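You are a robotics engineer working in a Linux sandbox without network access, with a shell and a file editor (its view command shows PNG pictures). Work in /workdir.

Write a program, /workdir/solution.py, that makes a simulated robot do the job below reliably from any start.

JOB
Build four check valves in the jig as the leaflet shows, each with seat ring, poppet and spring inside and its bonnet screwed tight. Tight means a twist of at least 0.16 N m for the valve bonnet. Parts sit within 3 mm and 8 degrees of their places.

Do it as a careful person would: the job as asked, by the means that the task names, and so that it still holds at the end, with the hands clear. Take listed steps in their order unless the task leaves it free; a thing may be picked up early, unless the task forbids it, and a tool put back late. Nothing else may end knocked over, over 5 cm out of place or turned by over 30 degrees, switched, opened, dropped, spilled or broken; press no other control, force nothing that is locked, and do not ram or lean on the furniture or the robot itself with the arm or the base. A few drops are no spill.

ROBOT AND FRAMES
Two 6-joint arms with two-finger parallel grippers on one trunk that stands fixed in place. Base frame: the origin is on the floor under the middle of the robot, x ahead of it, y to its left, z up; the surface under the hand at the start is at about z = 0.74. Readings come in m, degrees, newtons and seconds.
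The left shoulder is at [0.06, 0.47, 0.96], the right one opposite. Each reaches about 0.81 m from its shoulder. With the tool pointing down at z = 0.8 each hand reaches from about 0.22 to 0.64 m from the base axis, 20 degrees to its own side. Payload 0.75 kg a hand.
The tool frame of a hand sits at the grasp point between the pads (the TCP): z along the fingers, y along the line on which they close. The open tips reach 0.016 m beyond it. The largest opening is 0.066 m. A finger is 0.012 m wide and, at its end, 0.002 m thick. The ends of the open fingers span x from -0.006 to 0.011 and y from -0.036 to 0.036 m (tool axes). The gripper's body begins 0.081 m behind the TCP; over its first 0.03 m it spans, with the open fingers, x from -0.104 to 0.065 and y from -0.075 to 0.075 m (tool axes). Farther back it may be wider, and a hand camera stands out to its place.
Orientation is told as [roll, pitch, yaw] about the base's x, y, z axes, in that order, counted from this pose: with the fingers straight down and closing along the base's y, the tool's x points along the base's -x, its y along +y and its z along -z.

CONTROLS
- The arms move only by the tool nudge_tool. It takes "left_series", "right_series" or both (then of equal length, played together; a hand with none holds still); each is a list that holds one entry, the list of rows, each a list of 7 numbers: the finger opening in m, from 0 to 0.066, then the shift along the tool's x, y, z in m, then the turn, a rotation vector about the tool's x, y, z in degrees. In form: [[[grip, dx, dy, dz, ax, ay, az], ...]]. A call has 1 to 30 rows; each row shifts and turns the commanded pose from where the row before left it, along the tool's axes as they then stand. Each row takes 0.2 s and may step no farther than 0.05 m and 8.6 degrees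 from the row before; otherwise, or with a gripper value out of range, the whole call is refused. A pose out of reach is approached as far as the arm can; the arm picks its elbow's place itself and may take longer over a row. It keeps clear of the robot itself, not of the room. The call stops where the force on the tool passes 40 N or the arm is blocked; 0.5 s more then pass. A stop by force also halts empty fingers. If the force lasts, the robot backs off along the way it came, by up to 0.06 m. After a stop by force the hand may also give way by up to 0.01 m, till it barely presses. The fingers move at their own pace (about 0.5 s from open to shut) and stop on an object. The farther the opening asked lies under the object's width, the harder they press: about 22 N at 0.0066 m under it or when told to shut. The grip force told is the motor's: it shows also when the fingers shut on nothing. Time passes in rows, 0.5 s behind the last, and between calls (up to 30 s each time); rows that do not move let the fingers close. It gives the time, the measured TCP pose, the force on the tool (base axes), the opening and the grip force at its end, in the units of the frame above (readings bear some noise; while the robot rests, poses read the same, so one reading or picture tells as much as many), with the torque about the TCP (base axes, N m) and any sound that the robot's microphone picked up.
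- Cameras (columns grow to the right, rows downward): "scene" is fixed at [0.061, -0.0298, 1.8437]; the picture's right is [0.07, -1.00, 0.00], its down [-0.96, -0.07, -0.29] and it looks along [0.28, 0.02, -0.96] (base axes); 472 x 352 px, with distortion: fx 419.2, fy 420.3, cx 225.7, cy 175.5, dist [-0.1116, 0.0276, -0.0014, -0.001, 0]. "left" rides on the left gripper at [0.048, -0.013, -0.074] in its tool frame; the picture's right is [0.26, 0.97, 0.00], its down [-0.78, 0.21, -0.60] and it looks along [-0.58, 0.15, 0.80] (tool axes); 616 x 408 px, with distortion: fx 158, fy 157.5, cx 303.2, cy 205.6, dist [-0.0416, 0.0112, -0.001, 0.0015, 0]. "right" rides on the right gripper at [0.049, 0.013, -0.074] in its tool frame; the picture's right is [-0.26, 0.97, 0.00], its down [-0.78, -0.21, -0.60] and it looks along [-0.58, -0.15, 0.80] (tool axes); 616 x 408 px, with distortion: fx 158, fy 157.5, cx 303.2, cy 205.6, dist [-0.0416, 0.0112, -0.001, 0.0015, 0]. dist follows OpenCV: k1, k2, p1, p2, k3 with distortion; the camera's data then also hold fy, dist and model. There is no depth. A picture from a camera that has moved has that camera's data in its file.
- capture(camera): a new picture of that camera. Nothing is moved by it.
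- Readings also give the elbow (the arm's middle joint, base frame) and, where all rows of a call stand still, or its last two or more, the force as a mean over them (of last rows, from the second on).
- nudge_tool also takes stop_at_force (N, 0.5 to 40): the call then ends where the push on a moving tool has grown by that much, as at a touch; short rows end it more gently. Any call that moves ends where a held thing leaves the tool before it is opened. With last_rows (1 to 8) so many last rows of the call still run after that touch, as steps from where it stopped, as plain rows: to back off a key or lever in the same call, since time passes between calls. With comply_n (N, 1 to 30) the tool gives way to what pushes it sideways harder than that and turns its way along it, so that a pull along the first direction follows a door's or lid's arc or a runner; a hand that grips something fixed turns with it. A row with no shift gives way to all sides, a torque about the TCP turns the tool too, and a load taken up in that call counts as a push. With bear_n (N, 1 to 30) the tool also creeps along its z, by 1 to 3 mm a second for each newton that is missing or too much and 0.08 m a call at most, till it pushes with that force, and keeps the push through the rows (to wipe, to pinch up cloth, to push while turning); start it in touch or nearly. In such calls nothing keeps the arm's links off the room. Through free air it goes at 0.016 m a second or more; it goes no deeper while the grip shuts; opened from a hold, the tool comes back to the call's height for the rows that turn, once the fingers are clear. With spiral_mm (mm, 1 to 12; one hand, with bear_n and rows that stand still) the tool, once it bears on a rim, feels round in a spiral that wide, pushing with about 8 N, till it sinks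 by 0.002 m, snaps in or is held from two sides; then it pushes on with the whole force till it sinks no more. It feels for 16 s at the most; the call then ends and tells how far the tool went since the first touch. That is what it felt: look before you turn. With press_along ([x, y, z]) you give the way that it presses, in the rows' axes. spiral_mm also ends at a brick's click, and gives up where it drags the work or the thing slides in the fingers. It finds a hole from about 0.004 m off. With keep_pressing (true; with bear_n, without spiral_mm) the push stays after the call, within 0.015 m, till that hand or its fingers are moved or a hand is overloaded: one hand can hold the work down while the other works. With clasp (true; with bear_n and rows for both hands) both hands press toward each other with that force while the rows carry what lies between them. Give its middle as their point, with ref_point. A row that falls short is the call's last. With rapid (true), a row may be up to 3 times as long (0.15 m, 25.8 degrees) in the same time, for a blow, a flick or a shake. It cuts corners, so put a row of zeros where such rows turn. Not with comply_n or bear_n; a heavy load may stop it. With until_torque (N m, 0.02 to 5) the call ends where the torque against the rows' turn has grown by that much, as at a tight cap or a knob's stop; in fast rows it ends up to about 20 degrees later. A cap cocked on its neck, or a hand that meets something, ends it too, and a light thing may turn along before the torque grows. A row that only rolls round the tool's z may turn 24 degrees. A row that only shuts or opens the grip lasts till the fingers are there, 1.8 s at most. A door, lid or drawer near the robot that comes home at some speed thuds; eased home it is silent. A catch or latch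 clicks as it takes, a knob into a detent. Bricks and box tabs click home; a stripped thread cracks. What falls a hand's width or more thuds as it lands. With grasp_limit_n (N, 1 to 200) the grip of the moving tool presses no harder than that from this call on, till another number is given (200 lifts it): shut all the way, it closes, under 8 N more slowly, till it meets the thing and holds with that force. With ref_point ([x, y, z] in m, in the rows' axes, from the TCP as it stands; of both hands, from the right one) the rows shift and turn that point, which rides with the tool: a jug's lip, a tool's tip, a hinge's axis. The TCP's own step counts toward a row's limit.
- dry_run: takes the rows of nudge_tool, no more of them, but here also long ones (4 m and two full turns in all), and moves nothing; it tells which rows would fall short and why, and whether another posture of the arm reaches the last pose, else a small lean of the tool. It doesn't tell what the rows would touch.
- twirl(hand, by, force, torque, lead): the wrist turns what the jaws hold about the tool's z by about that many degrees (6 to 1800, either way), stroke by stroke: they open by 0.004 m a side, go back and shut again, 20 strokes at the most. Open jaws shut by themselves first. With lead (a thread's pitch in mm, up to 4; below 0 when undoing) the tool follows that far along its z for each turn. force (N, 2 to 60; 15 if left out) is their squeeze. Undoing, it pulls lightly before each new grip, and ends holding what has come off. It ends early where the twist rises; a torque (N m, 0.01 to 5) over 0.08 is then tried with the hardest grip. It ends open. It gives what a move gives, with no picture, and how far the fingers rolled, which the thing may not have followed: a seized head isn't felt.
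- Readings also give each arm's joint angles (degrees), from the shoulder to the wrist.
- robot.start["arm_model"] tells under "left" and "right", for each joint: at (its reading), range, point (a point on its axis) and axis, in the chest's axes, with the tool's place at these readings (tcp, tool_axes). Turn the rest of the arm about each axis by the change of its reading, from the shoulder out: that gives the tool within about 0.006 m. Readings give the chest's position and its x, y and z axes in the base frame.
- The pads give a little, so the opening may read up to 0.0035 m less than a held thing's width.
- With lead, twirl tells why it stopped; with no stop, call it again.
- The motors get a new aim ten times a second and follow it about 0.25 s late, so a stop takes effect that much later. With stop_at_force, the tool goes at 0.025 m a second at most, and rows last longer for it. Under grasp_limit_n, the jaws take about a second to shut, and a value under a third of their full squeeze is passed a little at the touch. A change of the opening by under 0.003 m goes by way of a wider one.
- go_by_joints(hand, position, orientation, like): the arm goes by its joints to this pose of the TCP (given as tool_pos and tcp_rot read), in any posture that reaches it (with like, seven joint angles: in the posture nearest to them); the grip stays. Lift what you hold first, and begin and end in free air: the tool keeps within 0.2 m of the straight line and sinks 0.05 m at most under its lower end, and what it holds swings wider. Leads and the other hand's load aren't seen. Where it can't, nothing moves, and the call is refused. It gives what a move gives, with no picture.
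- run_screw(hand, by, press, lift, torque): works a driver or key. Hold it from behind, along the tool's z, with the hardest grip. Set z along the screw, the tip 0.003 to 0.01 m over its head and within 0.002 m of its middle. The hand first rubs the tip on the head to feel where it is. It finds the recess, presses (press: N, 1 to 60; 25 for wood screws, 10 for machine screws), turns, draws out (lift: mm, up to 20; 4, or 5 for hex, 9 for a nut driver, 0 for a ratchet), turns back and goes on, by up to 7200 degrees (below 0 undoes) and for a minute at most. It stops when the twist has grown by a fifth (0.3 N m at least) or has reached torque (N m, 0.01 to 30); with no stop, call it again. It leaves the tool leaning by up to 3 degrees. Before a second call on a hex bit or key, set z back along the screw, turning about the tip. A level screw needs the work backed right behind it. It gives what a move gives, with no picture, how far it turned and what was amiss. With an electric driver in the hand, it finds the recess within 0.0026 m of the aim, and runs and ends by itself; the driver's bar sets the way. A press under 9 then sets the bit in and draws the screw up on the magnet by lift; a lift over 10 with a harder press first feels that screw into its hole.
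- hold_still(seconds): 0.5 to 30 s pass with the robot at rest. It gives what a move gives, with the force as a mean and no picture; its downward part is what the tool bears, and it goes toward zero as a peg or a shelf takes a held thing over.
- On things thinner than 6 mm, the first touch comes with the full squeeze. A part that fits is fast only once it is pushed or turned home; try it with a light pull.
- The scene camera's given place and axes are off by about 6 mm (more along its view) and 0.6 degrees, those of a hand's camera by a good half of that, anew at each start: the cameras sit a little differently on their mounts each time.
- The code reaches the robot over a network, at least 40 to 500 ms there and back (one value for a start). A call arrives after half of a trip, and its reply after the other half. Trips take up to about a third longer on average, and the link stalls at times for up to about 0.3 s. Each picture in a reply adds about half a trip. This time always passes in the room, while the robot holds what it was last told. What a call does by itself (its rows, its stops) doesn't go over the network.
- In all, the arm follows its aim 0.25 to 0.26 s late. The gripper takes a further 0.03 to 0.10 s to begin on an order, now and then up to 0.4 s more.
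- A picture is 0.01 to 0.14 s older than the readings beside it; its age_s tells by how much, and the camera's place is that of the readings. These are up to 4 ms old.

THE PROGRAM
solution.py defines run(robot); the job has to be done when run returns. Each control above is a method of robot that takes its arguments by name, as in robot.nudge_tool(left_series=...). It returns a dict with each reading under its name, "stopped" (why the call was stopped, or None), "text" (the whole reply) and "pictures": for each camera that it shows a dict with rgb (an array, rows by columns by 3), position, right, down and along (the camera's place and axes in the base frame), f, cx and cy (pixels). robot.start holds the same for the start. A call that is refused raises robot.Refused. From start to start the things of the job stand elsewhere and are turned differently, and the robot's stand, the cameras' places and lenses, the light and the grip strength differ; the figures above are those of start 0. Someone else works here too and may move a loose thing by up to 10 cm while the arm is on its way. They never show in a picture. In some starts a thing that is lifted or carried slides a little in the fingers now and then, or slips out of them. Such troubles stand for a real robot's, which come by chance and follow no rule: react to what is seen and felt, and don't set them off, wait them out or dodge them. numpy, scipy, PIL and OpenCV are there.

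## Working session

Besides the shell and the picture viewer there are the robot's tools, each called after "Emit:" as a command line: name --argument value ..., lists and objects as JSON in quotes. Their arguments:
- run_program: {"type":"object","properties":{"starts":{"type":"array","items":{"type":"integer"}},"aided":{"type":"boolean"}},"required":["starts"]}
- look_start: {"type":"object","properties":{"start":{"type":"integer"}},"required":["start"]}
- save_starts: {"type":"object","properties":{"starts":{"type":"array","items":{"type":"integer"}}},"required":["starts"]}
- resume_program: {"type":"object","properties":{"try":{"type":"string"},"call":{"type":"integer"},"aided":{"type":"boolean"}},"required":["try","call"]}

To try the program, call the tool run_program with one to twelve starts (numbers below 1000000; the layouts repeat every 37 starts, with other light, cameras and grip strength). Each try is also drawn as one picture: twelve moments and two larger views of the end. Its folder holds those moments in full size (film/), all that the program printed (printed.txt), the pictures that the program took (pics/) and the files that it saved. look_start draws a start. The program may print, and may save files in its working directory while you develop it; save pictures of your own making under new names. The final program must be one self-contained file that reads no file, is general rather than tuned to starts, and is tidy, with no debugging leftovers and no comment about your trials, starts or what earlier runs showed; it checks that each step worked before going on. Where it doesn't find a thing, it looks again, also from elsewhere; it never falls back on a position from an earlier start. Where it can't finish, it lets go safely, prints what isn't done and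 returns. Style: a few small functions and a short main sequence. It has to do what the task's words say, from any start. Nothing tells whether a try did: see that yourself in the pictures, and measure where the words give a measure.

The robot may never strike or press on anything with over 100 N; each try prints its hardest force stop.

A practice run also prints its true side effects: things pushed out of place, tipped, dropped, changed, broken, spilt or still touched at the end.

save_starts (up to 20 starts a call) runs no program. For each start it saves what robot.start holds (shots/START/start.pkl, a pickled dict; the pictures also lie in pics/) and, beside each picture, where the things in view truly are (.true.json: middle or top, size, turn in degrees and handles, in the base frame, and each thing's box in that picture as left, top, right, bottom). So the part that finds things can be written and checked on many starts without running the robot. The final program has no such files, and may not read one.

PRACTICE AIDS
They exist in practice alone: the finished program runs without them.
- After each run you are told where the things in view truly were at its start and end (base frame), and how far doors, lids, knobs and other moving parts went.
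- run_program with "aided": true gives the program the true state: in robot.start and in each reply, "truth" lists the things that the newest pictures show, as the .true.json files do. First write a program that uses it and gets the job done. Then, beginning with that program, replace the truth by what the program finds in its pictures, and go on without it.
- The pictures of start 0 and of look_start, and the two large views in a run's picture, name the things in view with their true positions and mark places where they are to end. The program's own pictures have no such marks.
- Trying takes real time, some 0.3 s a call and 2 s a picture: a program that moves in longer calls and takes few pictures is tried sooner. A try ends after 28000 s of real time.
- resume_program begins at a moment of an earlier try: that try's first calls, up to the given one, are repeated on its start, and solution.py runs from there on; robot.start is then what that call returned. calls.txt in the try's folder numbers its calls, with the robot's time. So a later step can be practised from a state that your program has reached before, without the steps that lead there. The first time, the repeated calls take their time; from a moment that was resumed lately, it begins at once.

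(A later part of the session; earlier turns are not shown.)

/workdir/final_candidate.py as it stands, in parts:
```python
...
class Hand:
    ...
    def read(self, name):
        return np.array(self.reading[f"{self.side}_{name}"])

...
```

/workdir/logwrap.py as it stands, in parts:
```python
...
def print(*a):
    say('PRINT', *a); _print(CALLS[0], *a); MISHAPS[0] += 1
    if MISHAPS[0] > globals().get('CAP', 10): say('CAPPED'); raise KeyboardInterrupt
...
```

Emit:
run_program --starts '[71,72,73,74,75,76,77,78,79,80]'

```text
start 71: the program ran to its end; ended at 2492 s after 1411 calls; force stops 0; side effects: none; picture: runs/051_start71/film.png
truly, at the start (base frame, m): valve body middle [0.407, -0.094, 0.76], turned 45.0 degrees; valve body middle [0.57, 0.204, 0.764], turned 91.0 degrees; valve body middle [0.339, -0.075, 0.76], turned 150.0 degrees; valve body middle [0.338, -0.009, 0.76], turned 34.0 degrees; seat ring middle [0.695, -0.315, 0.744], turned 168.0 degrees; seat ring middle [0.574, -0.362, 0.748], turned 25.0 degrees; seat ring middle [0.341, -0.188, 0.744], turned -24.0 degrees; seat ring middle [0.648, -0.3, 0.744], turned 179.0 degrees; poppet middle [0.365, -0.353, 0.757], turned -58.0 degrees; poppet middle [0.46, -0.077, 0.753], turned 174.0 degrees; poppet middle [0.594, -0.054, 0.753], turned -175.0 degrees; poppet middle [0.44, -0.15, 0.753], turned 29.0 degrees; valve spring middle [0.617, -0.211, 0.75], turned 146.0 degrees; valve spring middle [0.481, -0.472, 0.75], turned -81.0 degrees; valve spring middle [0.424, -0.444, 0.75], turned -83.0 degrees; valve spring middle [0.381, -0.165, 0.75], turned 90.0 degrees
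truly, at the end (base frame, m): valve body middle [0.524, -0.092, 0.772], turned 26.0 degrees; valve body middle [0.524, 0.036, 0.772], turned 86.0 degrees; valve body middle [0.524, -0.028, 0.772], turned 146.0 degrees; valve body middle [0.524, -0.156, 0.772], turned 26.0 degrees; valve bonnet middle [0.524, -0.092, 0.803], turned 20.0 degrees; valve bonnet middle [0.524, 0.036, 0.803], turned 157.0 degrees; valve bonnet middle [0.524, -0.156, 0.803], turned 139.0 degrees; valve bonnet middle [0.524, -0.028, 0.803], turned 129.0 degrees; blue hose plug middle [0.391, 0.368, 0.748], turned 90.0 degrees; blue hose plug middle [0.391, 0.422, 0.748], turned 90.0 degrees; yellow hose plug middle [0.379, 0.473, 0.748], turned 90.0 degrees; blue kit tray middle [0.473, -0.315, 0.746], turned -90.0 degrees; blue air hose middle [0.482, 0.396, 0.744]; yellow hose plug middle [0.379, 0.527, 0.748], turned 90.0 degrees; black kit tray middle [0.463, 0.235, 0.746], turned -86.0 degrees; yellow air hose middle [0.471, 0.5, 0.744]
step survey
step clear_behind_jig
step fit body 3
step fit body 2
step fit body 1
step fit body 0
step fit seat ring 3
step fit seat ring 2
step fit seat ring 1
step fit seat ring 0
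step fit poppet 3
step fit poppet 2
step fit poppet 1
step fit poppet 0
step fit spring 3
step fit spring 2
step fit spring 1
step fit spring 0
step fit bonnet 3
step fit bonnet 2
step fit bonnet 1
step fit bonnet 0
step park

start 72: the program ran to its end; ended at 2468 s after 1390 calls; force stops 0; side effects: none; picture: runs/051_start72/film.png
truly, at the start (base frame, m): valve body middle [0.45, 0.037, 0.76], turned 156.0 degrees; valve body middle [0.387, 0.02, 0.76], turned -49.0 degrees; valve body middle [0.434, -0.122, 0.76], turned -141.0 degrees; valve body middle [0.319, -0.003, 0.76], turned -34.0 degrees; seat ring middle [0.67, -0.37, 0.744], turned 88.0 degrees; seat ring middle [0.563, -0.264, 0.744], turned 75.0 degrees; seat ring middle [0.597, -0.149, 0.744], turned -160.0 degrees; seat ring middle [0.4, -0.41, 0.748], turned -120.0 degrees; poppet middle [0.367, -0.195, 0.753], turned -57.0 degrees; poppet middle [0.375, -0.12, 0.753], turned -46.0 degrees; poppet middle [0.549, -0.416, 0.757], turned -114.0 degrees; poppet middle [0.423, -0.245, 0.753], turned 114.0 degrees; valve spring middle [0.417, -0.535, 0.75], turned -82.0 degrees; valve spring middle [0.672, -0.414, 0.75], turned 133.0 degrees; valve spring middle [0.507, -0.485, 0.75], turned 70.0 degrees; valve spring middle [0.738, -0.396, 0.75], turned 147.0 degrees
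truly, at the end (base frame, m): valve body middle [0.524, -0.206, 0.772], turned 146.0 degrees; valve body middle [0.524, -0.142, 0.772], turned -94.0 degrees; valve body middle [0.524, -0.014, 0.772], turned -154.0 degrees; valve body middle [0.524, -0.078, 0.772], turned -34.0 degrees; valve bonnet middle [0.524, -0.014, 0.803], turned -84.0 degrees; valve bonnet middle [0.524, -0.142, 0.803], turned 127.0 degrees; valve bonnet middle [0.524, -0.206, 0.803], turned 75.0 degrees; valve bonnet middle [0.524, -0.078, 0.803], turned -56.0 degrees; blue hose plug middle [0.391, 0.372, 0.748], turned 90.0 degrees; blue hose plug middle [0.391, 0.318, 0.748], turned 90.0 degrees; yellow hose plug middle [0.379, 0.423, 0.748], turned 90.0 degrees; yellow hose plug middle [0.379, 0.477, 0.748], turned 90.0 degrees; blue air hose middle [0.482, 0.346, 0.744]; blue kit tray middle [0.473, -0.365, 0.746], turned -90.0 degrees; yellow air hose middle [0.471, 0.45, 0.744]; black kit tray middle [0.474, 0.145, 0.746], turned -90.0 degrees
step survey
step clear_behind_jig
trying again: the seat ring is no longer where it was
step fit body 3
step fit body 2
step fit body 1
step fit body 0
step fit seat ring 3
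step fit seat ring 2
step fit seat ring 1
step fit seat ring 0
step fit poppet 3
step fit poppet 2
step fit poppet 1
step fit poppet 0
step fit spring 3
step fit spring 2
step fit spring 1
step fit spring 0
step fit bonnet 3
trying again: stopped in row 20 (right hand): the held thing left the tool; the commanded pose is now the measured one
trying again: stopped in row 11 (left hand): the held thing left the tool; the commanded pose is now the measured one
step fit bonnet 2
step fit bonnet 1
step fit bonnet 0
step park

start 73: the program ran to its end; ended at 2765 s after 1420 calls; force stops 0; side effects: none; picture: runs/051_start73/film.png
truly, at the start (base frame, m): valve body middle [0.596, 0.455, 0.76], turned 111.0 degrees; valve body middle [0.32, 0.376, 0.76], turned 105.0 degrees; valve body middle [0.496, 0.418, 0.76], turned -97.0 degrees; valve body middle [0.578, 0.336, 0.764], turned 78.0 degrees; seat ring middle [0.326, -0.177, 0.744], turned -59.0 degrees; seat ring middle [0.621, -0.3, 0.744], turned 147.0 degrees; seat ring middle [0.363, 0.02, 0.744], turned 171.0 degrees; seat ring middle [0.48, -0.346, 0.744], turned 120.0 degrees; poppet middle [0.31, -0.261, 0.753], turned 28.0 degrees; poppet middle [0.333, -0.081, 0.753], turned -66.0 degrees; poppet middle [0.326, -0.22, 0.753], turned 43.0 degrees; poppet middle [0.376, -0.054, 0.753], turned -17.0 degrees; valve spring middle [0.534, -0.342, 0.75], turned 104.0 degrees; valve spring middle [0.6, 0.014, 0.75], turned -171.0 degrees; valve spring middle [0.555, -0.161, 0.754], turned 70.0 degrees; valve spring middle [0.361, -0.281, 0.754], turned 159.0 degrees
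truly, at the end (base frame, m): valve body middle [0.524, 0.072, 0.772], turned 86.0 degrees; valve body middle [0.524, 0.136, 0.772], turned -94.0 degrees; valve bonnet middle [0.524, 0.008, 0.803], turned -14.0 degrees; valve bonnet middle [0.524, 0.136, 0.803], turned 36.0 degrees; valve bonnet middle [0.524, -0.056, 0.803], turned 14.0 degrees; valve bonnet middle [0.524, 0.072, 0.803], turned 162.0 degrees; short divider strip middle [0.418, -0.475, 0.771], turned -90.0 degrees; short divider strip middle [0.456, -0.475, 0.771], turned -90.0 degrees; black kit tray middle [0.474, 0.295, 0.746], turned -90.0 degrees; short divider strip middle [0.494, -0.475, 0.771], turned -90.0 degrees; strip rack middle [0.494, -0.475, 0.753], turned -90.0 degrees; blue kit tray middle [0.473, -0.215, 0.746], turned -90.0 degrees; long divider strip middle [0.532, -0.475, 0.771], turned -90.0 degrees; blue air hose middle [0.482, 0.496, 0.744]; long divider strip middle [0.57, -0.475, 0.771], turned -90.0 degrees; yellow air hose middle [0.471, 0.6, 0.744]
step survey
step clear_behind_jig
step fit body 1
step fit body 0
step fit body 2
step fit body 3
step fit seat ring 1
step fit seat ring 0
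step fit seat ring 2
step fit seat ring 3
step fit poppet 1
step fit poppet 0
step fit poppet 2
step fit poppet 3
step fit spring 1
step fit spring 0
step fit spring 2
step fit spring 3
step fit bonnet 1
step fit bonnet 0
step fit bonnet 2
step fit bonnet 3
step park

start 74: the program ran to its end; ended at 2563 s after 1441 calls; force stops 0; side effects: none; picture: runs/051_start74/film.png
truly, at the start (base frame, m): valve body middle [0.386, 0.234, 0.764], turned -102.0 degrees; valve body middle [0.511, 0.287, 0.764], turned 156.0 degrees; valve body middle [0.421, 0.019, 0.76], turned 100.0 degrees; valve body middle [0.524, 0.226, 0.764], turned 111.0 degrees; seat ring middle [0.562, -0.267, 0.748], turned 81.0 degrees; seat ring middle [0.688, -0.278, 0.744], turned 95.0 degrees; seat ring middle [0.403, 0.076, 0.744], turned 74.0 degrees; seat ring middle [0.68, -0.393, 0.744], turned -109.0 degrees; poppet middle [0.381, -0.145, 0.753], turned -110.0 degrees; poppet middle [0.396, -0.092, 0.753], turned 54.0 degrees; poppet middle [0.419, -0.033, 0.753], turned 46.0 degrees; poppet middle [0.348, -0.012, 0.753], turned 1.0 degrees; valve spring middle [0.321, -0.277, 0.75], turned -176.0 degrees; valve spring middle [0.606, 0.021, 0.75], turned 62.0 degrees; valve spring middle [0.697, -0.338, 0.75], turned -63.0 degrees; valve spring middle [0.439, -0.078, 0.75], turned 112.0 degrees
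truly, at the end (base frame, m): valve body middle [0.524, 0.086, 0.772], turned -94.0 degrees; valve body middle [0.524, 0.022, 0.772], turned 146.0 degrees; valve bonnet middle [0.524, -0.042, 0.803], turned 137.0 degrees; valve bonnet middle [0.524, 0.086, 0.803], turned 41.0 degrees; valve bonnet middle [0.524, 0.022, 0.803], turned 169.0 degrees; blue hose plug middle [0.391, 0.418, 0.748], turned 90.0 degrees; blue hose plug middle [0.391, 0.472, 0.748], turned 90.0 degrees; short divider strip middle [0.418, -0.525, 0.771], turned -90.0 degrees; blue kit tray middle [0.474, -0.265, 0.746], turned -90.0 degrees; short divider strip middle [0.456, -0.525, 0.771], turned -90.0 degrees; blue air hose middle [0.482, 0.446, 0.744]; black kit tray middle [0.474, 0.245, 0.746], turned -90.0 degrees; short divider strip middle [0.494, -0.525, 0.771], turned -90.0 degrees; strip rack middle [0.494, -0.525, 0.753], turned -90.0 degrees; yellow air hose middle [0.471, 0.55, 0.744]; long divider strip middle [0.532, -0.525, 0.771], turned -90.0 degrees
step survey
step clear_behind_jig
step fit body 2
step fit body 1
step fit body 3
step fit body 0
step fit seat ring 2
step fit seat ring 1
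step fit seat ring 3
step fit seat ring 0
step fit poppet 2
step fit poppet 1
step fit poppet 3
step fit poppet 0
step fit spring 2
step fit spring 1
step fit spring 3
step fit spring 0
step fit bonnet 2
step fit bonnet 1
trying again: the bonnet is not yet tight
step fit bonnet 3
step fit bonnet 0
step park

start 75: the program ran to its end; ended at 2694 s after 1513 calls; force stops 0; side effects: none; picture: runs/051_start75/film.png
truly, at the start (base frame, m): valve body middle [0.359, 0.04, 0.76], turned -26.0 degrees; valve body middle [0.318, -0.038, 0.76], turned 168.0 degrees; valve body middle [0.557, 0.258, 0.764], turned -174.0 degrees; valve body middle [0.596, 0.054, 0.76], turned 1.0 degrees; seat ring middle [0.607, -0.117, 0.744], turned 48.0 degrees; seat ring middle [0.32, -0.391, 0.744], turned -17.0 degrees; seat ring middle [0.412, -0.17, 0.744], turned 170.0 degrees; seat ring middle [0.351, -0.101, 0.744], turned 160.0 degrees; poppet middle [0.668, -0.375, 0.753], turned -111.0 degrees; poppet middle [0.444, -0.477, 0.753], turned 28.0 degrees; poppet middle [0.394, -0.028, 0.753], turned 118.0 degrees; poppet middle [0.381, -0.312, 0.757], turned 101.0 degrees; valve spring middle [0.651, -0.303, 0.75], turned -53.0 degrees; valve spring middle [0.361, -0.466, 0.75], turned -158.0 degrees; valve spring middle [0.484, -0.483, 0.75], turned -50.0 degrees; valve spring middle [0.373, -0.366, 0.754], turned -141.0 degrees
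truly, at the end (base frame, m): valve body middle [0.524, 0.036, 0.772], turned -34.0 degrees; valve body middle [0.524, -0.028, 0.772], turned 146.0 degrees; valve body middle [0.524, -0.156, 0.772], turned -154.0 degrees; valve body middle [0.524, -0.092, 0.772], turned -34.0 degrees; poppet middle [0.523, -0.156, 0.787], turned 127.0 degrees; valve spring middle [0.523, -0.156, 0.79], turned 47.0 degrees; valve bonnet middle [0.524, 0.036, 0.803], turned 108.0 degrees; valve bonnet middle [0.524, -0.028, 0.803], turned 106.0 degrees; valve bonnet middle [0.524, -0.092, 0.803], turned -38.0 degrees; valve bonnet middle [0.524, -0.156, 0.803], turned -163.0 degrees; blue hose plug middle [0.391, 0.368, 0.748], turned 90.0 degrees; blue hose plug middle [0.391, 0.422, 0.748], turned 90.0 degrees; blue kit tray middle [0.467, -0.311, 0.746], turned -91.0 degrees; blue air hose middle [0.482, 0.396, 0.744]; short divider strip middle [0.418, -0.575, 0.771], turned -90.0 degrees; yellow air hose middle [0.471, 0.5, 0.744]
step survey
step clear_behind_jig
step fit body 2
step fit body 3
step fit body 1
step fit body 0
trying again: stopped in row 11 (right hand): the held thing left the tool; the commanded pose is now the measured one
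step fit seat ring 2
step fit seat ring 3
step fit seat ring 1
step fit seat ring 0
step fit poppet 2
step fit poppet 3
step fit poppet 1
step fit poppet 0
step fit spring 2
step fit spring 3
step fit spring 1
step fit spring 0
step fit bonnet 2
step fit bonnet 3
step fit bonnet 1
step fit bonnet 0
trying again: stopped in row 12 (left hand): the held thing left the tool; the commanded pose is now the measured one
step park

start 76: the program ran to its end; ended at 2724 s after 1481 calls; force stops 0; side effects: none; picture: runs/051_start76/film.png
truly, at the start (base frame, m): valve body middle [0.546, 0.066, 0.76], turned -77.0 degrees; valve body middle [0.438, 0.177, 0.764], turned 151.0 degrees; valve body middle [0.317, 0.115, 0.76], turned -1.0 degrees; valve body middle [0.536, 0.192, 0.764], turned 144.0 degrees; seat ring middle [0.652, -0.33, 0.744], turned -168.0 degrees; seat ring middle [0.395, -0.397, 0.744], turned 31.0 degrees; seat ring middle [0.324, 0.043, 0.744], turned 80.0 degrees; seat ring middle [0.596, -0.294, 0.744], turned -154.0 degrees; poppet middle [0.433, -0.341, 0.757], turned -100.0 degrees; poppet middle [0.316, -0.104, 0.753], turned -94.0 degrees; poppet middle [0.533, -0.155, 0.753], turned -58.0 degrees; poppet middle [0.561, -0.075, 0.753], turned -137.0 degrees; valve spring middle [0.391, -0.045, 0.75], turned -175.0 degrees; valve spring middle [0.264, -0.098, 0.75], turned 114.0 degrees; valve spring middle [0.395, -0.167, 0.75], turned -161.0 degrees; valve spring middle [0.412, -0.235, 0.754], turned 84.0 degrees
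truly, at the end (base frame, m): valve body middle [0.474, -0.042, 0.772], turned -154.0 degrees; valve body middle [0.474, -0.106, 0.772], turned 146.0 degrees; valve body middle [0.474, 0.022, 0.772], turned -34.0 degrees; valve bonnet middle [0.474, -0.042, 0.803], turned 137.0 degrees; valve bonnet middle [0.474, 0.022, 0.803], turned 106.0 degrees; valve bonnet middle [0.474, -0.106, 0.803], turned 146.0 degrees; blue hose plug middle [0.341, 0.418, 0.748], turned 90.0 degrees; short divider strip middle [0.368, -0.525, 0.771], turned -90.0 degrees; blue kit tray middle [0.423, -0.265, 0.746], turned -90.0 degrees; short divider strip middle [0.406, -0.525, 0.771], turned -90.0 degrees; blue air hose middle [0.432, 0.446, 0.744]; black kit tray middle [0.424, 0.245, 0.746], turned -90.0 degrees; short divider strip middle [0.444, -0.525, 0.771], turned -90.0 degrees; strip rack middle [0.444, -0.525, 0.753], turned -90.0 degrees; long divider strip middle [0.482, -0.525, 0.771], turned -90.0 degrees; long divider strip middle [0.52, -0.525, 0.771], turned -90.0 degrees
step survey
step clear_behind_jig
step fit body 2
step fit body 1
step fit body 3
step fit body 0
step fit seat ring 2
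step fit seat ring 1
step fit seat ring 3
trying again: the seat ring does not go in
step fit seat ring 0
step fit poppet 2
step fit poppet 1
step fit poppet 3
step fit poppet 0
step fit spring 2
step fit spring 1
step fit spring 3
step fit spring 0
step fit bonnet 2
step fit bonnet 1
step fit bonnet 3
step fit bonnet 0
step park

start 77: the program ran to its end; ended at 3204 s after 1695 calls; force stops 0; side effects: none; picture: runs/051_start77/film.png
truly, at the start (base frame, m): valve body middle [0.412, 0.045, 0.76], turned -1.0 degrees; valve body middle [0.423, -0.046, 0.76], turned 44.0 degrees; valve body middle [0.396, 0.188, 0.76], turned 28.0 degrees; valve body middle [0.76, 0.297, 0.76], turned 93.0 degrees; seat ring middle [0.417, 0.132, 0.744], turned 138.0 degrees; seat ring middle [0.337, -0.064, 0.744], turned 95.0 degrees; seat ring middle [0.311, 0.046, 0.744], turned -68.0 degrees; seat ring middle [0.517, -0.338, 0.744], turned 147.0 degrees; poppet middle [0.365, 0.004, 0.753], turned 132.0 degrees; poppet middle [0.642, -0.382, 0.753], turned -3.0 degrees; poppet middle [0.607, -0.082, 0.753], turned -88.0 degrees; poppet middle [0.421, -0.239, 0.757], turned -125.0 degrees; valve spring middle [0.37, 0.113, 0.75], turned 18.0 degrees; valve spring middle [0.366, -0.248, 0.754], turned -147.0 degrees; valve spring middle [0.615, -0.017, 0.75], turned -150.0 degrees; valve spring middle [0.433, -0.137, 0.754], turned -146.0 degrees
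truly, at the end (base frame, m): valve body middle [0.524, 0.008, 0.772], turned 27.0 degrees; valve body middle [0.524, -0.056, 0.772], turned 26.0 degrees; valve body middle [0.524, 0.072, 0.772], turned 27.0 degrees; valve body middle [0.524, 0.136, 0.772], turned 146.0 degrees; valve bonnet middle [0.524, 0.008, 0.803], turned -70.0 degrees; valve bonnet middle [0.524, 0.136, 0.803], turned 154.0 degrees; valve bonnet middle [0.524, 0.072, 0.803], turned 42.0 degrees; valve bonnet middle [0.524, -0.056, 0.803], turned -167.0 degrees; short divider strip middle [0.418, -0.475, 0.771], turned -90.0 degrees; short divider strip middle [0.456, -0.475, 0.771], turned -90.0 degrees; blue hose plug middle [0.391, 0.468, 0.748], turned 90.0 degrees; black kit tray middle [0.474, 0.296, 0.746], turned -90.0 degrees; short divider strip middle [0.494, -0.475, 0.771], turned -90.0 degrees; blue hose plug middle [0.391, 0.522, 0.748], turned 90.0 degrees; strip rack middle [0.494, -0.475, 0.753], turned -90.0 degrees; long divider strip middle [0.532, -0.475, 0.771], turned -90.0 degrees
step survey
step clear_behind_jig
trying again: the poppet is no longer where it was
step fit body 1
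step fit body 0
step fit body 2
step fit body 3
trying again: there is no longer room to grip the body from this side
trying again: stopped in row 12 (left hand): the held thing left the tool; the commanded pose is now the measured one
step fit seat ring 1
trying again: the seat ring does not go in
step fit seat ring 0
step fit seat ring 2
step fit seat ring 3
step fit poppet 1
step fit poppet 0
step fit poppet 2
step fit poppet 3
step fit spring 1
step fit spring 0
step fit spring 2
step fit spring 3
step fit bonnet 1
step fit bonnet 0
trying again: stopped in row 12 (left hand): the held thing left the tool; the commanded pose is now the measured one
step fit bonnet 2
step fit bonnet 3
step park

start 78: the program ran to its end; ended at 2655 s after 1412 calls; force stops 0; side effects: none; picture: runs/051_start78/film.png
truly, at the start (base frame, m): valve body middle [0.315, 0.235, 0.76], turned 167.0 degrees; valve body middle [0.363, -0.186, 0.76], turned 138.0 degrees; valve body middle [0.605, -0.148, 0.76], turned 116.0 degrees; valve body middle [0.48, 0.288, 0.76], turned -86.0 degrees; seat ring middle [0.324, -0.068, 0.744], turned -153.0 degrees; seat ring middle [0.418, -0.053, 0.744], turned -172.0 degrees; seat ring middle [0.606, -0.047, 0.744], turned 118.0 degrees; seat ring middle [0.363, -0.293, 0.748], turned 155.0 degrees; poppet middle [0.427, -0.206, 0.753], turned 32.0 degrees; poppet middle [0.402, -0.509, 0.753], turned -86.0 degrees; poppet middle [0.549, -0.335, 0.757], turned 78.0 degrees; poppet middle [0.372, -0.416, 0.757], turned -122.0 degrees; valve spring middle [0.336, -0.535, 0.75], turned 4.0 degrees; valve spring middle [0.547, -0.287, 0.754], turned 8.0 degrees; valve spring middle [0.743, -0.442, 0.75], turned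 92.0 degrees; valve spring middle [0.654, -0.405, 0.75], turned 74.0 degrees
truly, at the end (base frame, m): valve body middle [0.524, -0.206, 0.772], turned 146.0 degrees; valve body middle [0.524, -0.014, 0.772], turned 147.0 degrees; valve body middle [0.524, -0.078, 0.772], turned 146.0 degrees; valve body middle [0.524, -0.142, 0.772], turned -94.0 degrees; valve spring middle [0.525, -0.207, 0.79], turned -40.0 degrees; valve bonnet middle [0.524, -0.078, 0.803], turned -170.0 degrees; valve bonnet middle [0.524, -0.206, 0.803], turned -164.0 degrees; valve bonnet middle [0.524, -0.014, 0.803], turned -163.0 degrees; valve bonnet middle [0.524, -0.142, 0.803], turned 138.0 degrees; blue hose plug middle [0.391, 0.372, 0.748], turned 90.0 degrees; yellow hose plug middle [0.379, 0.423, 0.748], turned 90.0 degrees; blue hose plug middle [0.391, 0.318, 0.748], turned 90.0 degrees; yellow hose plug middle [0.379, 0.477, 0.748], turned 90.0 degrees; blue kit tray middle [0.473, -0.365, 0.746], turned -90.0 degrees; blue air hose middle [0.482, 0.346, 0.744]; yellow air hose middle [0.471, 0.45, 0.744]
step survey
step clear_behind_jig
trying again: the body is no longer where it was
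step fit body 3
step fit body 2
step fit body 1
step fit body 0
step fit seat ring 3
step fit seat ring 2
step fit seat ring 1
step fit seat ring 0
step fit poppet 3
step fit poppet 2
step fit poppet 1
step fit poppet 0
step fit spring 3
step fit spring 2
step fit spring 1
step fit spring 0
step fit bonnet 3
step fit bonnet 2
step fit bonnet 1
step fit bonnet 0
step park

start 79: the program ran to its end; ended at 2609 s after 1447 calls; force stops 0; side effects: none; picture: runs/051_start79/film.png
truly, at the start (base frame, m): valve body middle [0.457, 0.126, 0.76], turned 163.0 degrees; valve body middle [0.504, 0.286, 0.764], turned -15.0 degrees; valve body middle [0.563, 0.177, 0.764], turned 111.0 degrees; valve body middle [0.697, 0.295, 0.76], turned 100.0 degrees; seat ring middle [0.402, 0.101, 0.744], turned 92.0 degrees; seat ring middle [0.42, -0.104, 0.744], turned -63.0 degrees; seat ring middle [0.331, -0.084, 0.744], turned 173.0 degrees; seat ring middle [0.443, 0.057, 0.744], turned 26.0 degrees; poppet middle [0.387, -0.395, 0.753], turned 69.0 degrees; poppet middle [0.587, -0.327, 0.757], turned -94.0 degrees; poppet middle [0.581, -0.155, 0.753], turned -80.0 degrees; poppet middle [0.414, -0.148, 0.753], turned 20.0 degrees; valve spring middle [0.515, -0.153, 0.75], turned 11.0 degrees; valve spring middle [0.353, 0.02, 0.75], turned -26.0 degrees; valve spring middle [0.373, -0.136, 0.75], turned 151.0 degrees; valve spring middle [0.602, -0.401, 0.75], turned 179.0 degrees
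truly, at the end (base frame, m): valve body middle [0.524, -0.106, 0.772], turned -154.0 degrees; valve body middle [0.524, 0.022, 0.772], turned -34.0 degrees; valve body middle [0.524, 0.086, 0.772], turned 86.0 degrees; valve body middle [0.524, -0.042, 0.772], turned 26.0 degrees; poppet middle [0.525, -0.106, 0.787], turned -99.0 degrees; valve spring middle [0.525, -0.107, 0.79], turned -17.0 degrees; valve bonnet middle [0.524, -0.106, 0.803], turned 142.0 degrees; valve bonnet middle [0.524, 0.086, 0.803], turned 35.0 degrees; valve bonnet middle [0.524, 0.022, 0.803], turned -145.0 degrees; valve bonnet middle [0.524, -0.042, 0.803], turned -167.0 degrees; blue hose plug middle [0.391, 0.418, 0.748], turned 90.0 degrees; blue hose plug middle [0.391, 0.472, 0.748], turned 90.0 degrees; short divider strip middle [0.418, -0.525, 0.771], turned -90.0 degrees; yellow hose plug middle [0.379, 0.523, 0.748], turned 90.0 degrees; blue air hose middle [0.482, 0.446, 0.744]; blue kit tray middle [0.474, -0.265, 0.746], turned -90.0 degrees
step survey
step clear_behind_jig
step fit body 2
step fit body 1
step fit body 3
step fit body 0
step fit seat ring 2
step fit seat ring 1
step fit seat ring 3
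step fit seat ring 0
step fit poppet 2
step fit poppet 1
step fit poppet 3
step fit poppet 0
step fit spring 2
step fit spring 1
step fit spring 3
step fit spring 0
step fit bonnet 2
step fit bonnet 1
step fit bonnet 3
step fit bonnet 0
step park

start 80: the program ran to its end; ended at 2605 s after 1461 calls; force stops 0; side effects: none; picture: runs/051_start80/film.png
truly, at the start (base frame, m): valve body middle [0.311, 0.367, 0.76], turned -177.0 degrees; valve body middle [0.384, 0.307, 0.764], turned 61.0 degrees; valve body middle [0.403, 0.113, 0.76], turned 8.0 degrees; valve body middle [0.663, 0.338, 0.76], turned -138.0 degrees; seat ring middle [0.436, 0.031, 0.744], turned -170.0 degrees; seat ring middle [0.462, 0.098, 0.744], turned -178.0 degrees; seat ring middle [0.678, -0.267, 0.744], turned -25.0 degrees; seat ring middle [0.61, -0.071, 0.744], turned -41.0 degrees; poppet middle [0.414, -0.01, 0.753], turned -65.0 degrees; poppet middle [0.382, -0.075, 0.753], turned -17.0 degrees; poppet middle [0.429, -0.06, 0.753], turned -29.0 degrees; poppet middle [0.388, -0.364, 0.753], turned -18.0 degrees; valve spring middle [0.738, -0.284, 0.75], turned -45.0 degrees; valve spring middle [0.606, 0.03, 0.75], turned -146.0 degrees; valve spring middle [0.378, -0.29, 0.754], turned 128.0 degrees; valve spring middle [0.334, -0.357, 0.75], turned 120.0 degrees
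truly, at the end (base frame, m): valve body middle [0.524, 0.136, 0.772], turned 146.0 degrees; valve body middle [0.524, 0.072, 0.772], turned 26.0 degrees; valve body middle [0.524, 0.008, 0.772], turned 27.0 degrees; valve body middle [0.524, -0.056, 0.772], turned 147.0 degrees; valve bonnet middle [0.524, 0.136, 0.803], turned 36.0 degrees; valve bonnet middle [0.524, -0.056, 0.803], turned 12.0 degrees; valve bonnet middle [0.524, 0.072, 0.803], turned 101.0 degrees; valve bonnet middle [0.524, 0.008, 0.803], turned -82.0 degrees; short divider strip middle [0.418, -0.475, 0.771], turned -90.0 degrees; short divider strip middle [0.456, -0.475, 0.771], turned -90.0 degrees; black kit tray middle [0.482, 0.28, 0.746], turned -87.0 degrees; short divider strip middle [0.494, -0.475, 0.771], turned -90.0 degrees; strip rack middle [0.494, -0.475, 0.753], turned -90.0 degrees; long divider strip middle [0.532, -0.475, 0.771], turned -90.0 degrees; blue kit tray middle [0.474, -0.215, 0.746], turned -90.0 degrees; long divider strip middle [0.57, -0.475, 0.771], turned -90.0 degrees
step survey
step clear_behind_jig
step fit body 1
step fit body 0
step fit body 2
step fit body 3
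step fit seat ring 1
step fit seat ring 0
step fit seat ring 2
step fit seat ring 3
step fit poppet 1
step fit poppet 0
step fit poppet 2
step fit poppet 3
step fit spring 1
step fit spring 0
step fit spring 2
step fit spring 3
step fit bonnet 1
step fit bonnet 0
step fit bonnet 2
step fit bonnet 3
step park
```

```bash
cd /workdir; cp solution.py /tmp/solution_guarded.py; cp final_candidate.py solution.py; python -c "
import ast
a=open('solution.py').read(); ast.parse(a); print('prefix identical:',open('/tmp/solution_guarded.py').read().startswith(a))"; tail -8 solution.py; grep -nE "open\(|pickle|truth|import time" solution.py; ls runs/051_start74 runs/051_start74/film; ls runs/051_start74/pics | tail -4; ls runs/051_start76/pics | tail -4
```

```text
prefix identical: True
    except Stuck as reason:
        print("stopped:", reason)
        print("not done:", bench.unfinished() if bench else "all four valves")
    try:
        if bench:
            persist(bench, park)
    except Stuck as reason:
        print("the hands could not be parked:", reason)
runs/051_start74:
calls.txt
film
film.png
pics
printed.txt
solution.py

runs/051_start74/film:
00_0s.png
01_52s.png
02_140s.png
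03_223s.png
04_354s.png
05_672s.png
06_831s.png
07_1137s.png
08_1405s.png
09_1733s.png
10_2369s.png
11_2563s.png
993_right.json
993_right.png
999_right.json
999_right.png
932_left.json
932_left.png
974_left.json
974_left.png
```

View /workdir/runs/051_start74/film.png

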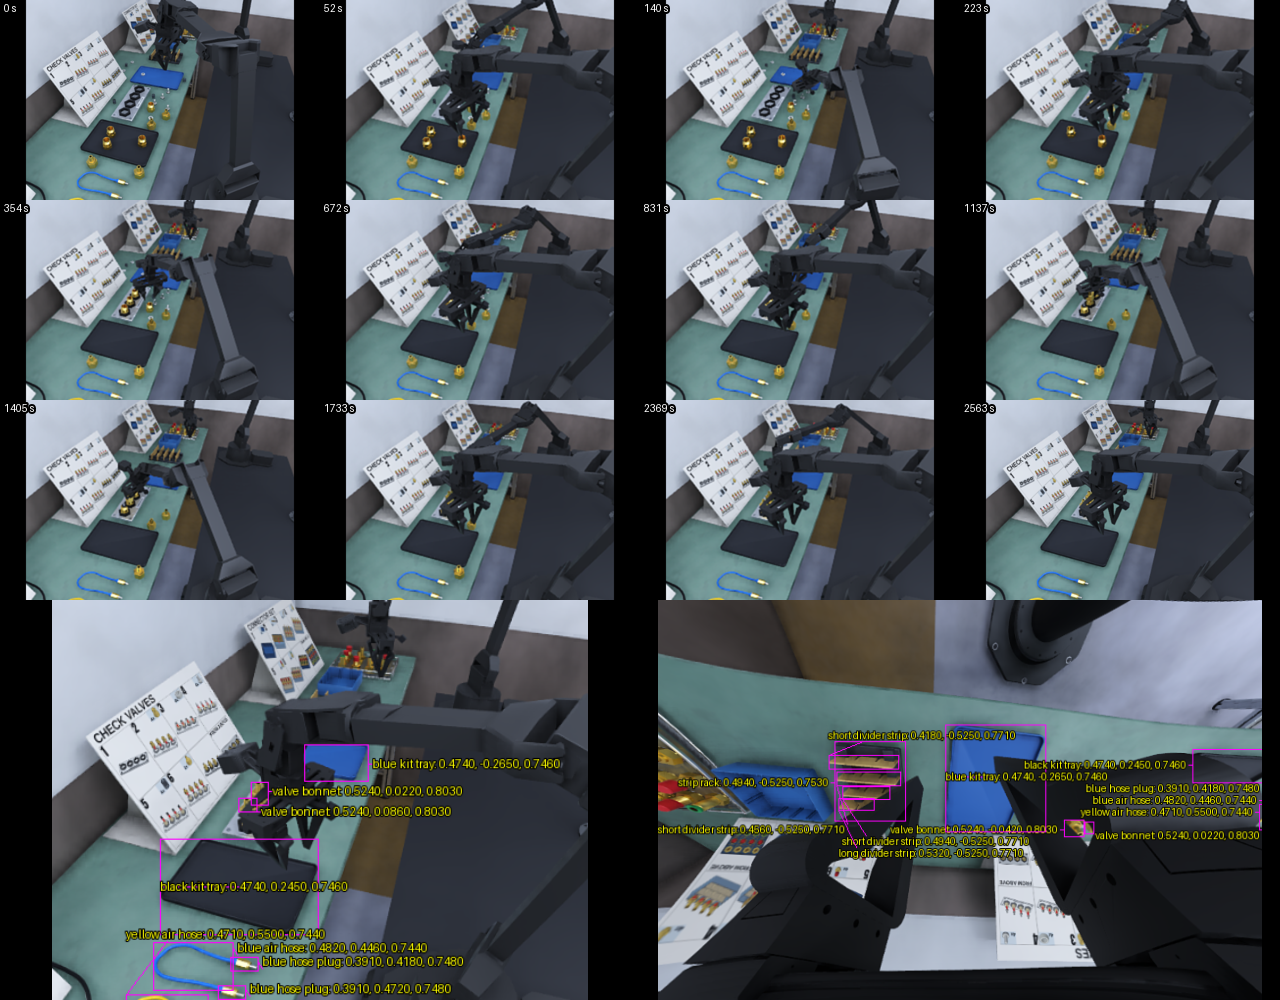

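View /workdir/runs/051_start76/film.png

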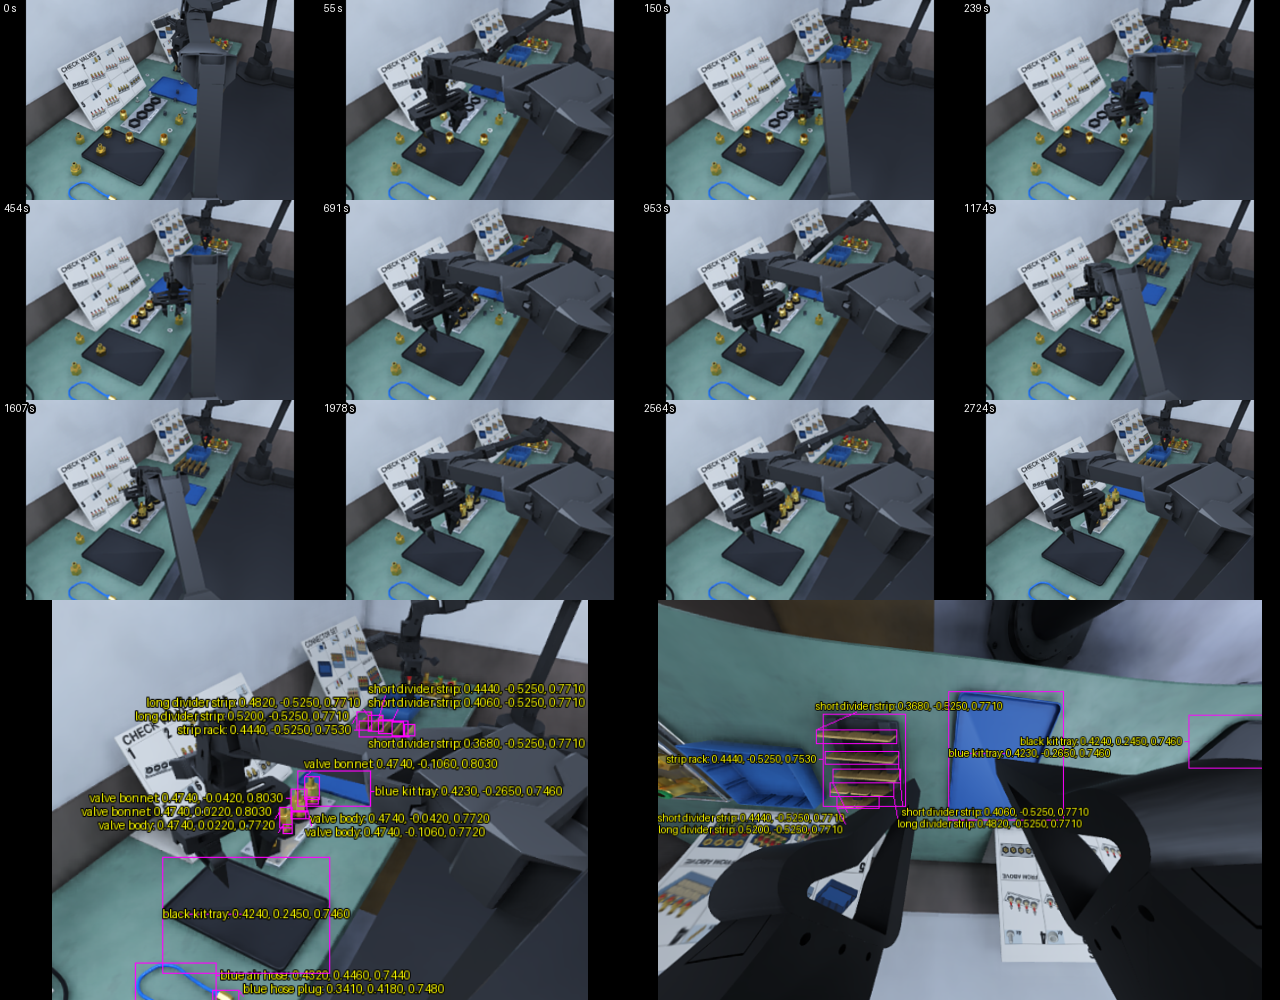

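```bash
cd /workdir; python - <<'E'
import glob,cv2,numpy as np,json
rows=[]
for s,x,ys in ((74,.524,[-.106,-.042,.022,.086]),(76,.474,[-.106,-.042,.022,.086])):
    fs=sorted(glob.glob(f'runs/051_start{s}/pics/*.png'),key=lambda f:int(f.split('/')[-1].split('_')[0]))[-2:]
    ims=[]
    for f in fs:
        im=cv2.resize(cv2.imread(f)[40:380,130:480],None,fx=2,fy=2,interpolation=cv2.INTER_CUBIC)
        cv2.putText(im,f[5:],(5,20),0,.6,(0,255,255),2); ims.append(im)
    rows.append(np.hstack(ims))
cv2.imwrite('/tmp/last.png',np.vstack(rows))
E
tail -3 runs/051_start74/calls.txt | cut -c1-160
```

```text
1439 2555.6 s capture
1440 2561.3 s nudge_tool
1441 2562.8 s nudge_tool
```

View /tmp/last.png

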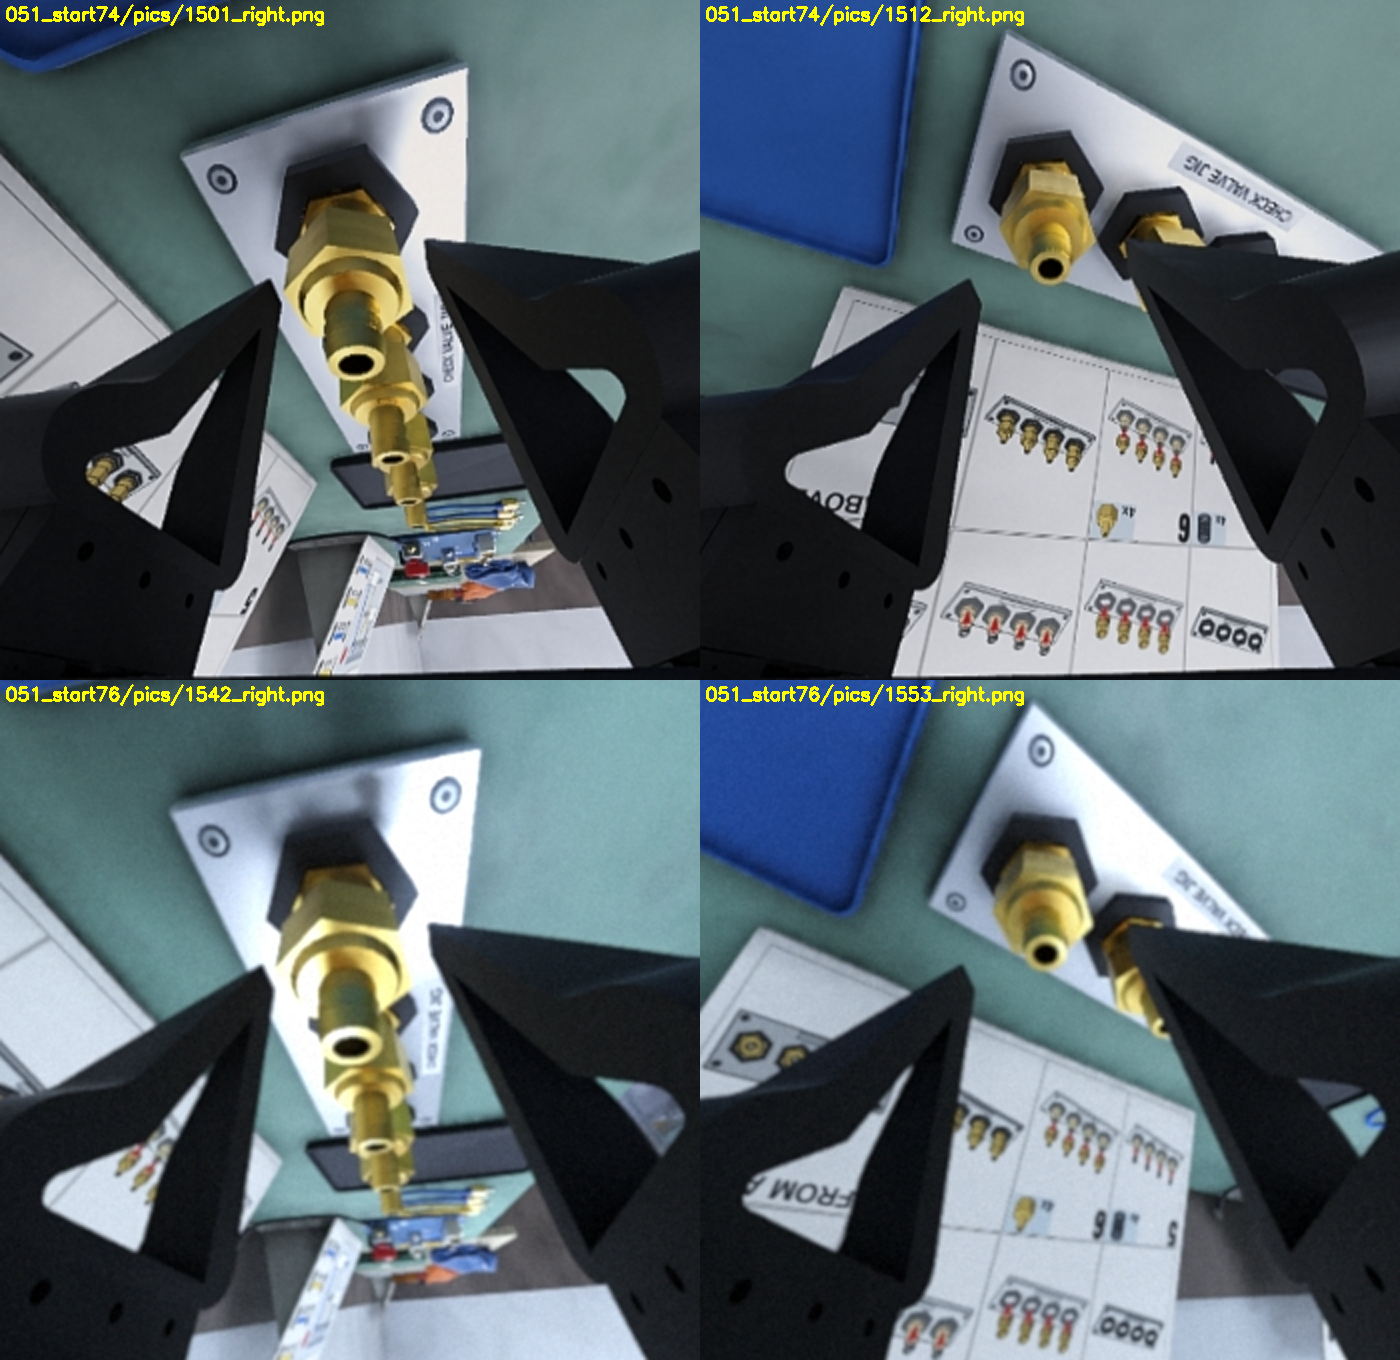

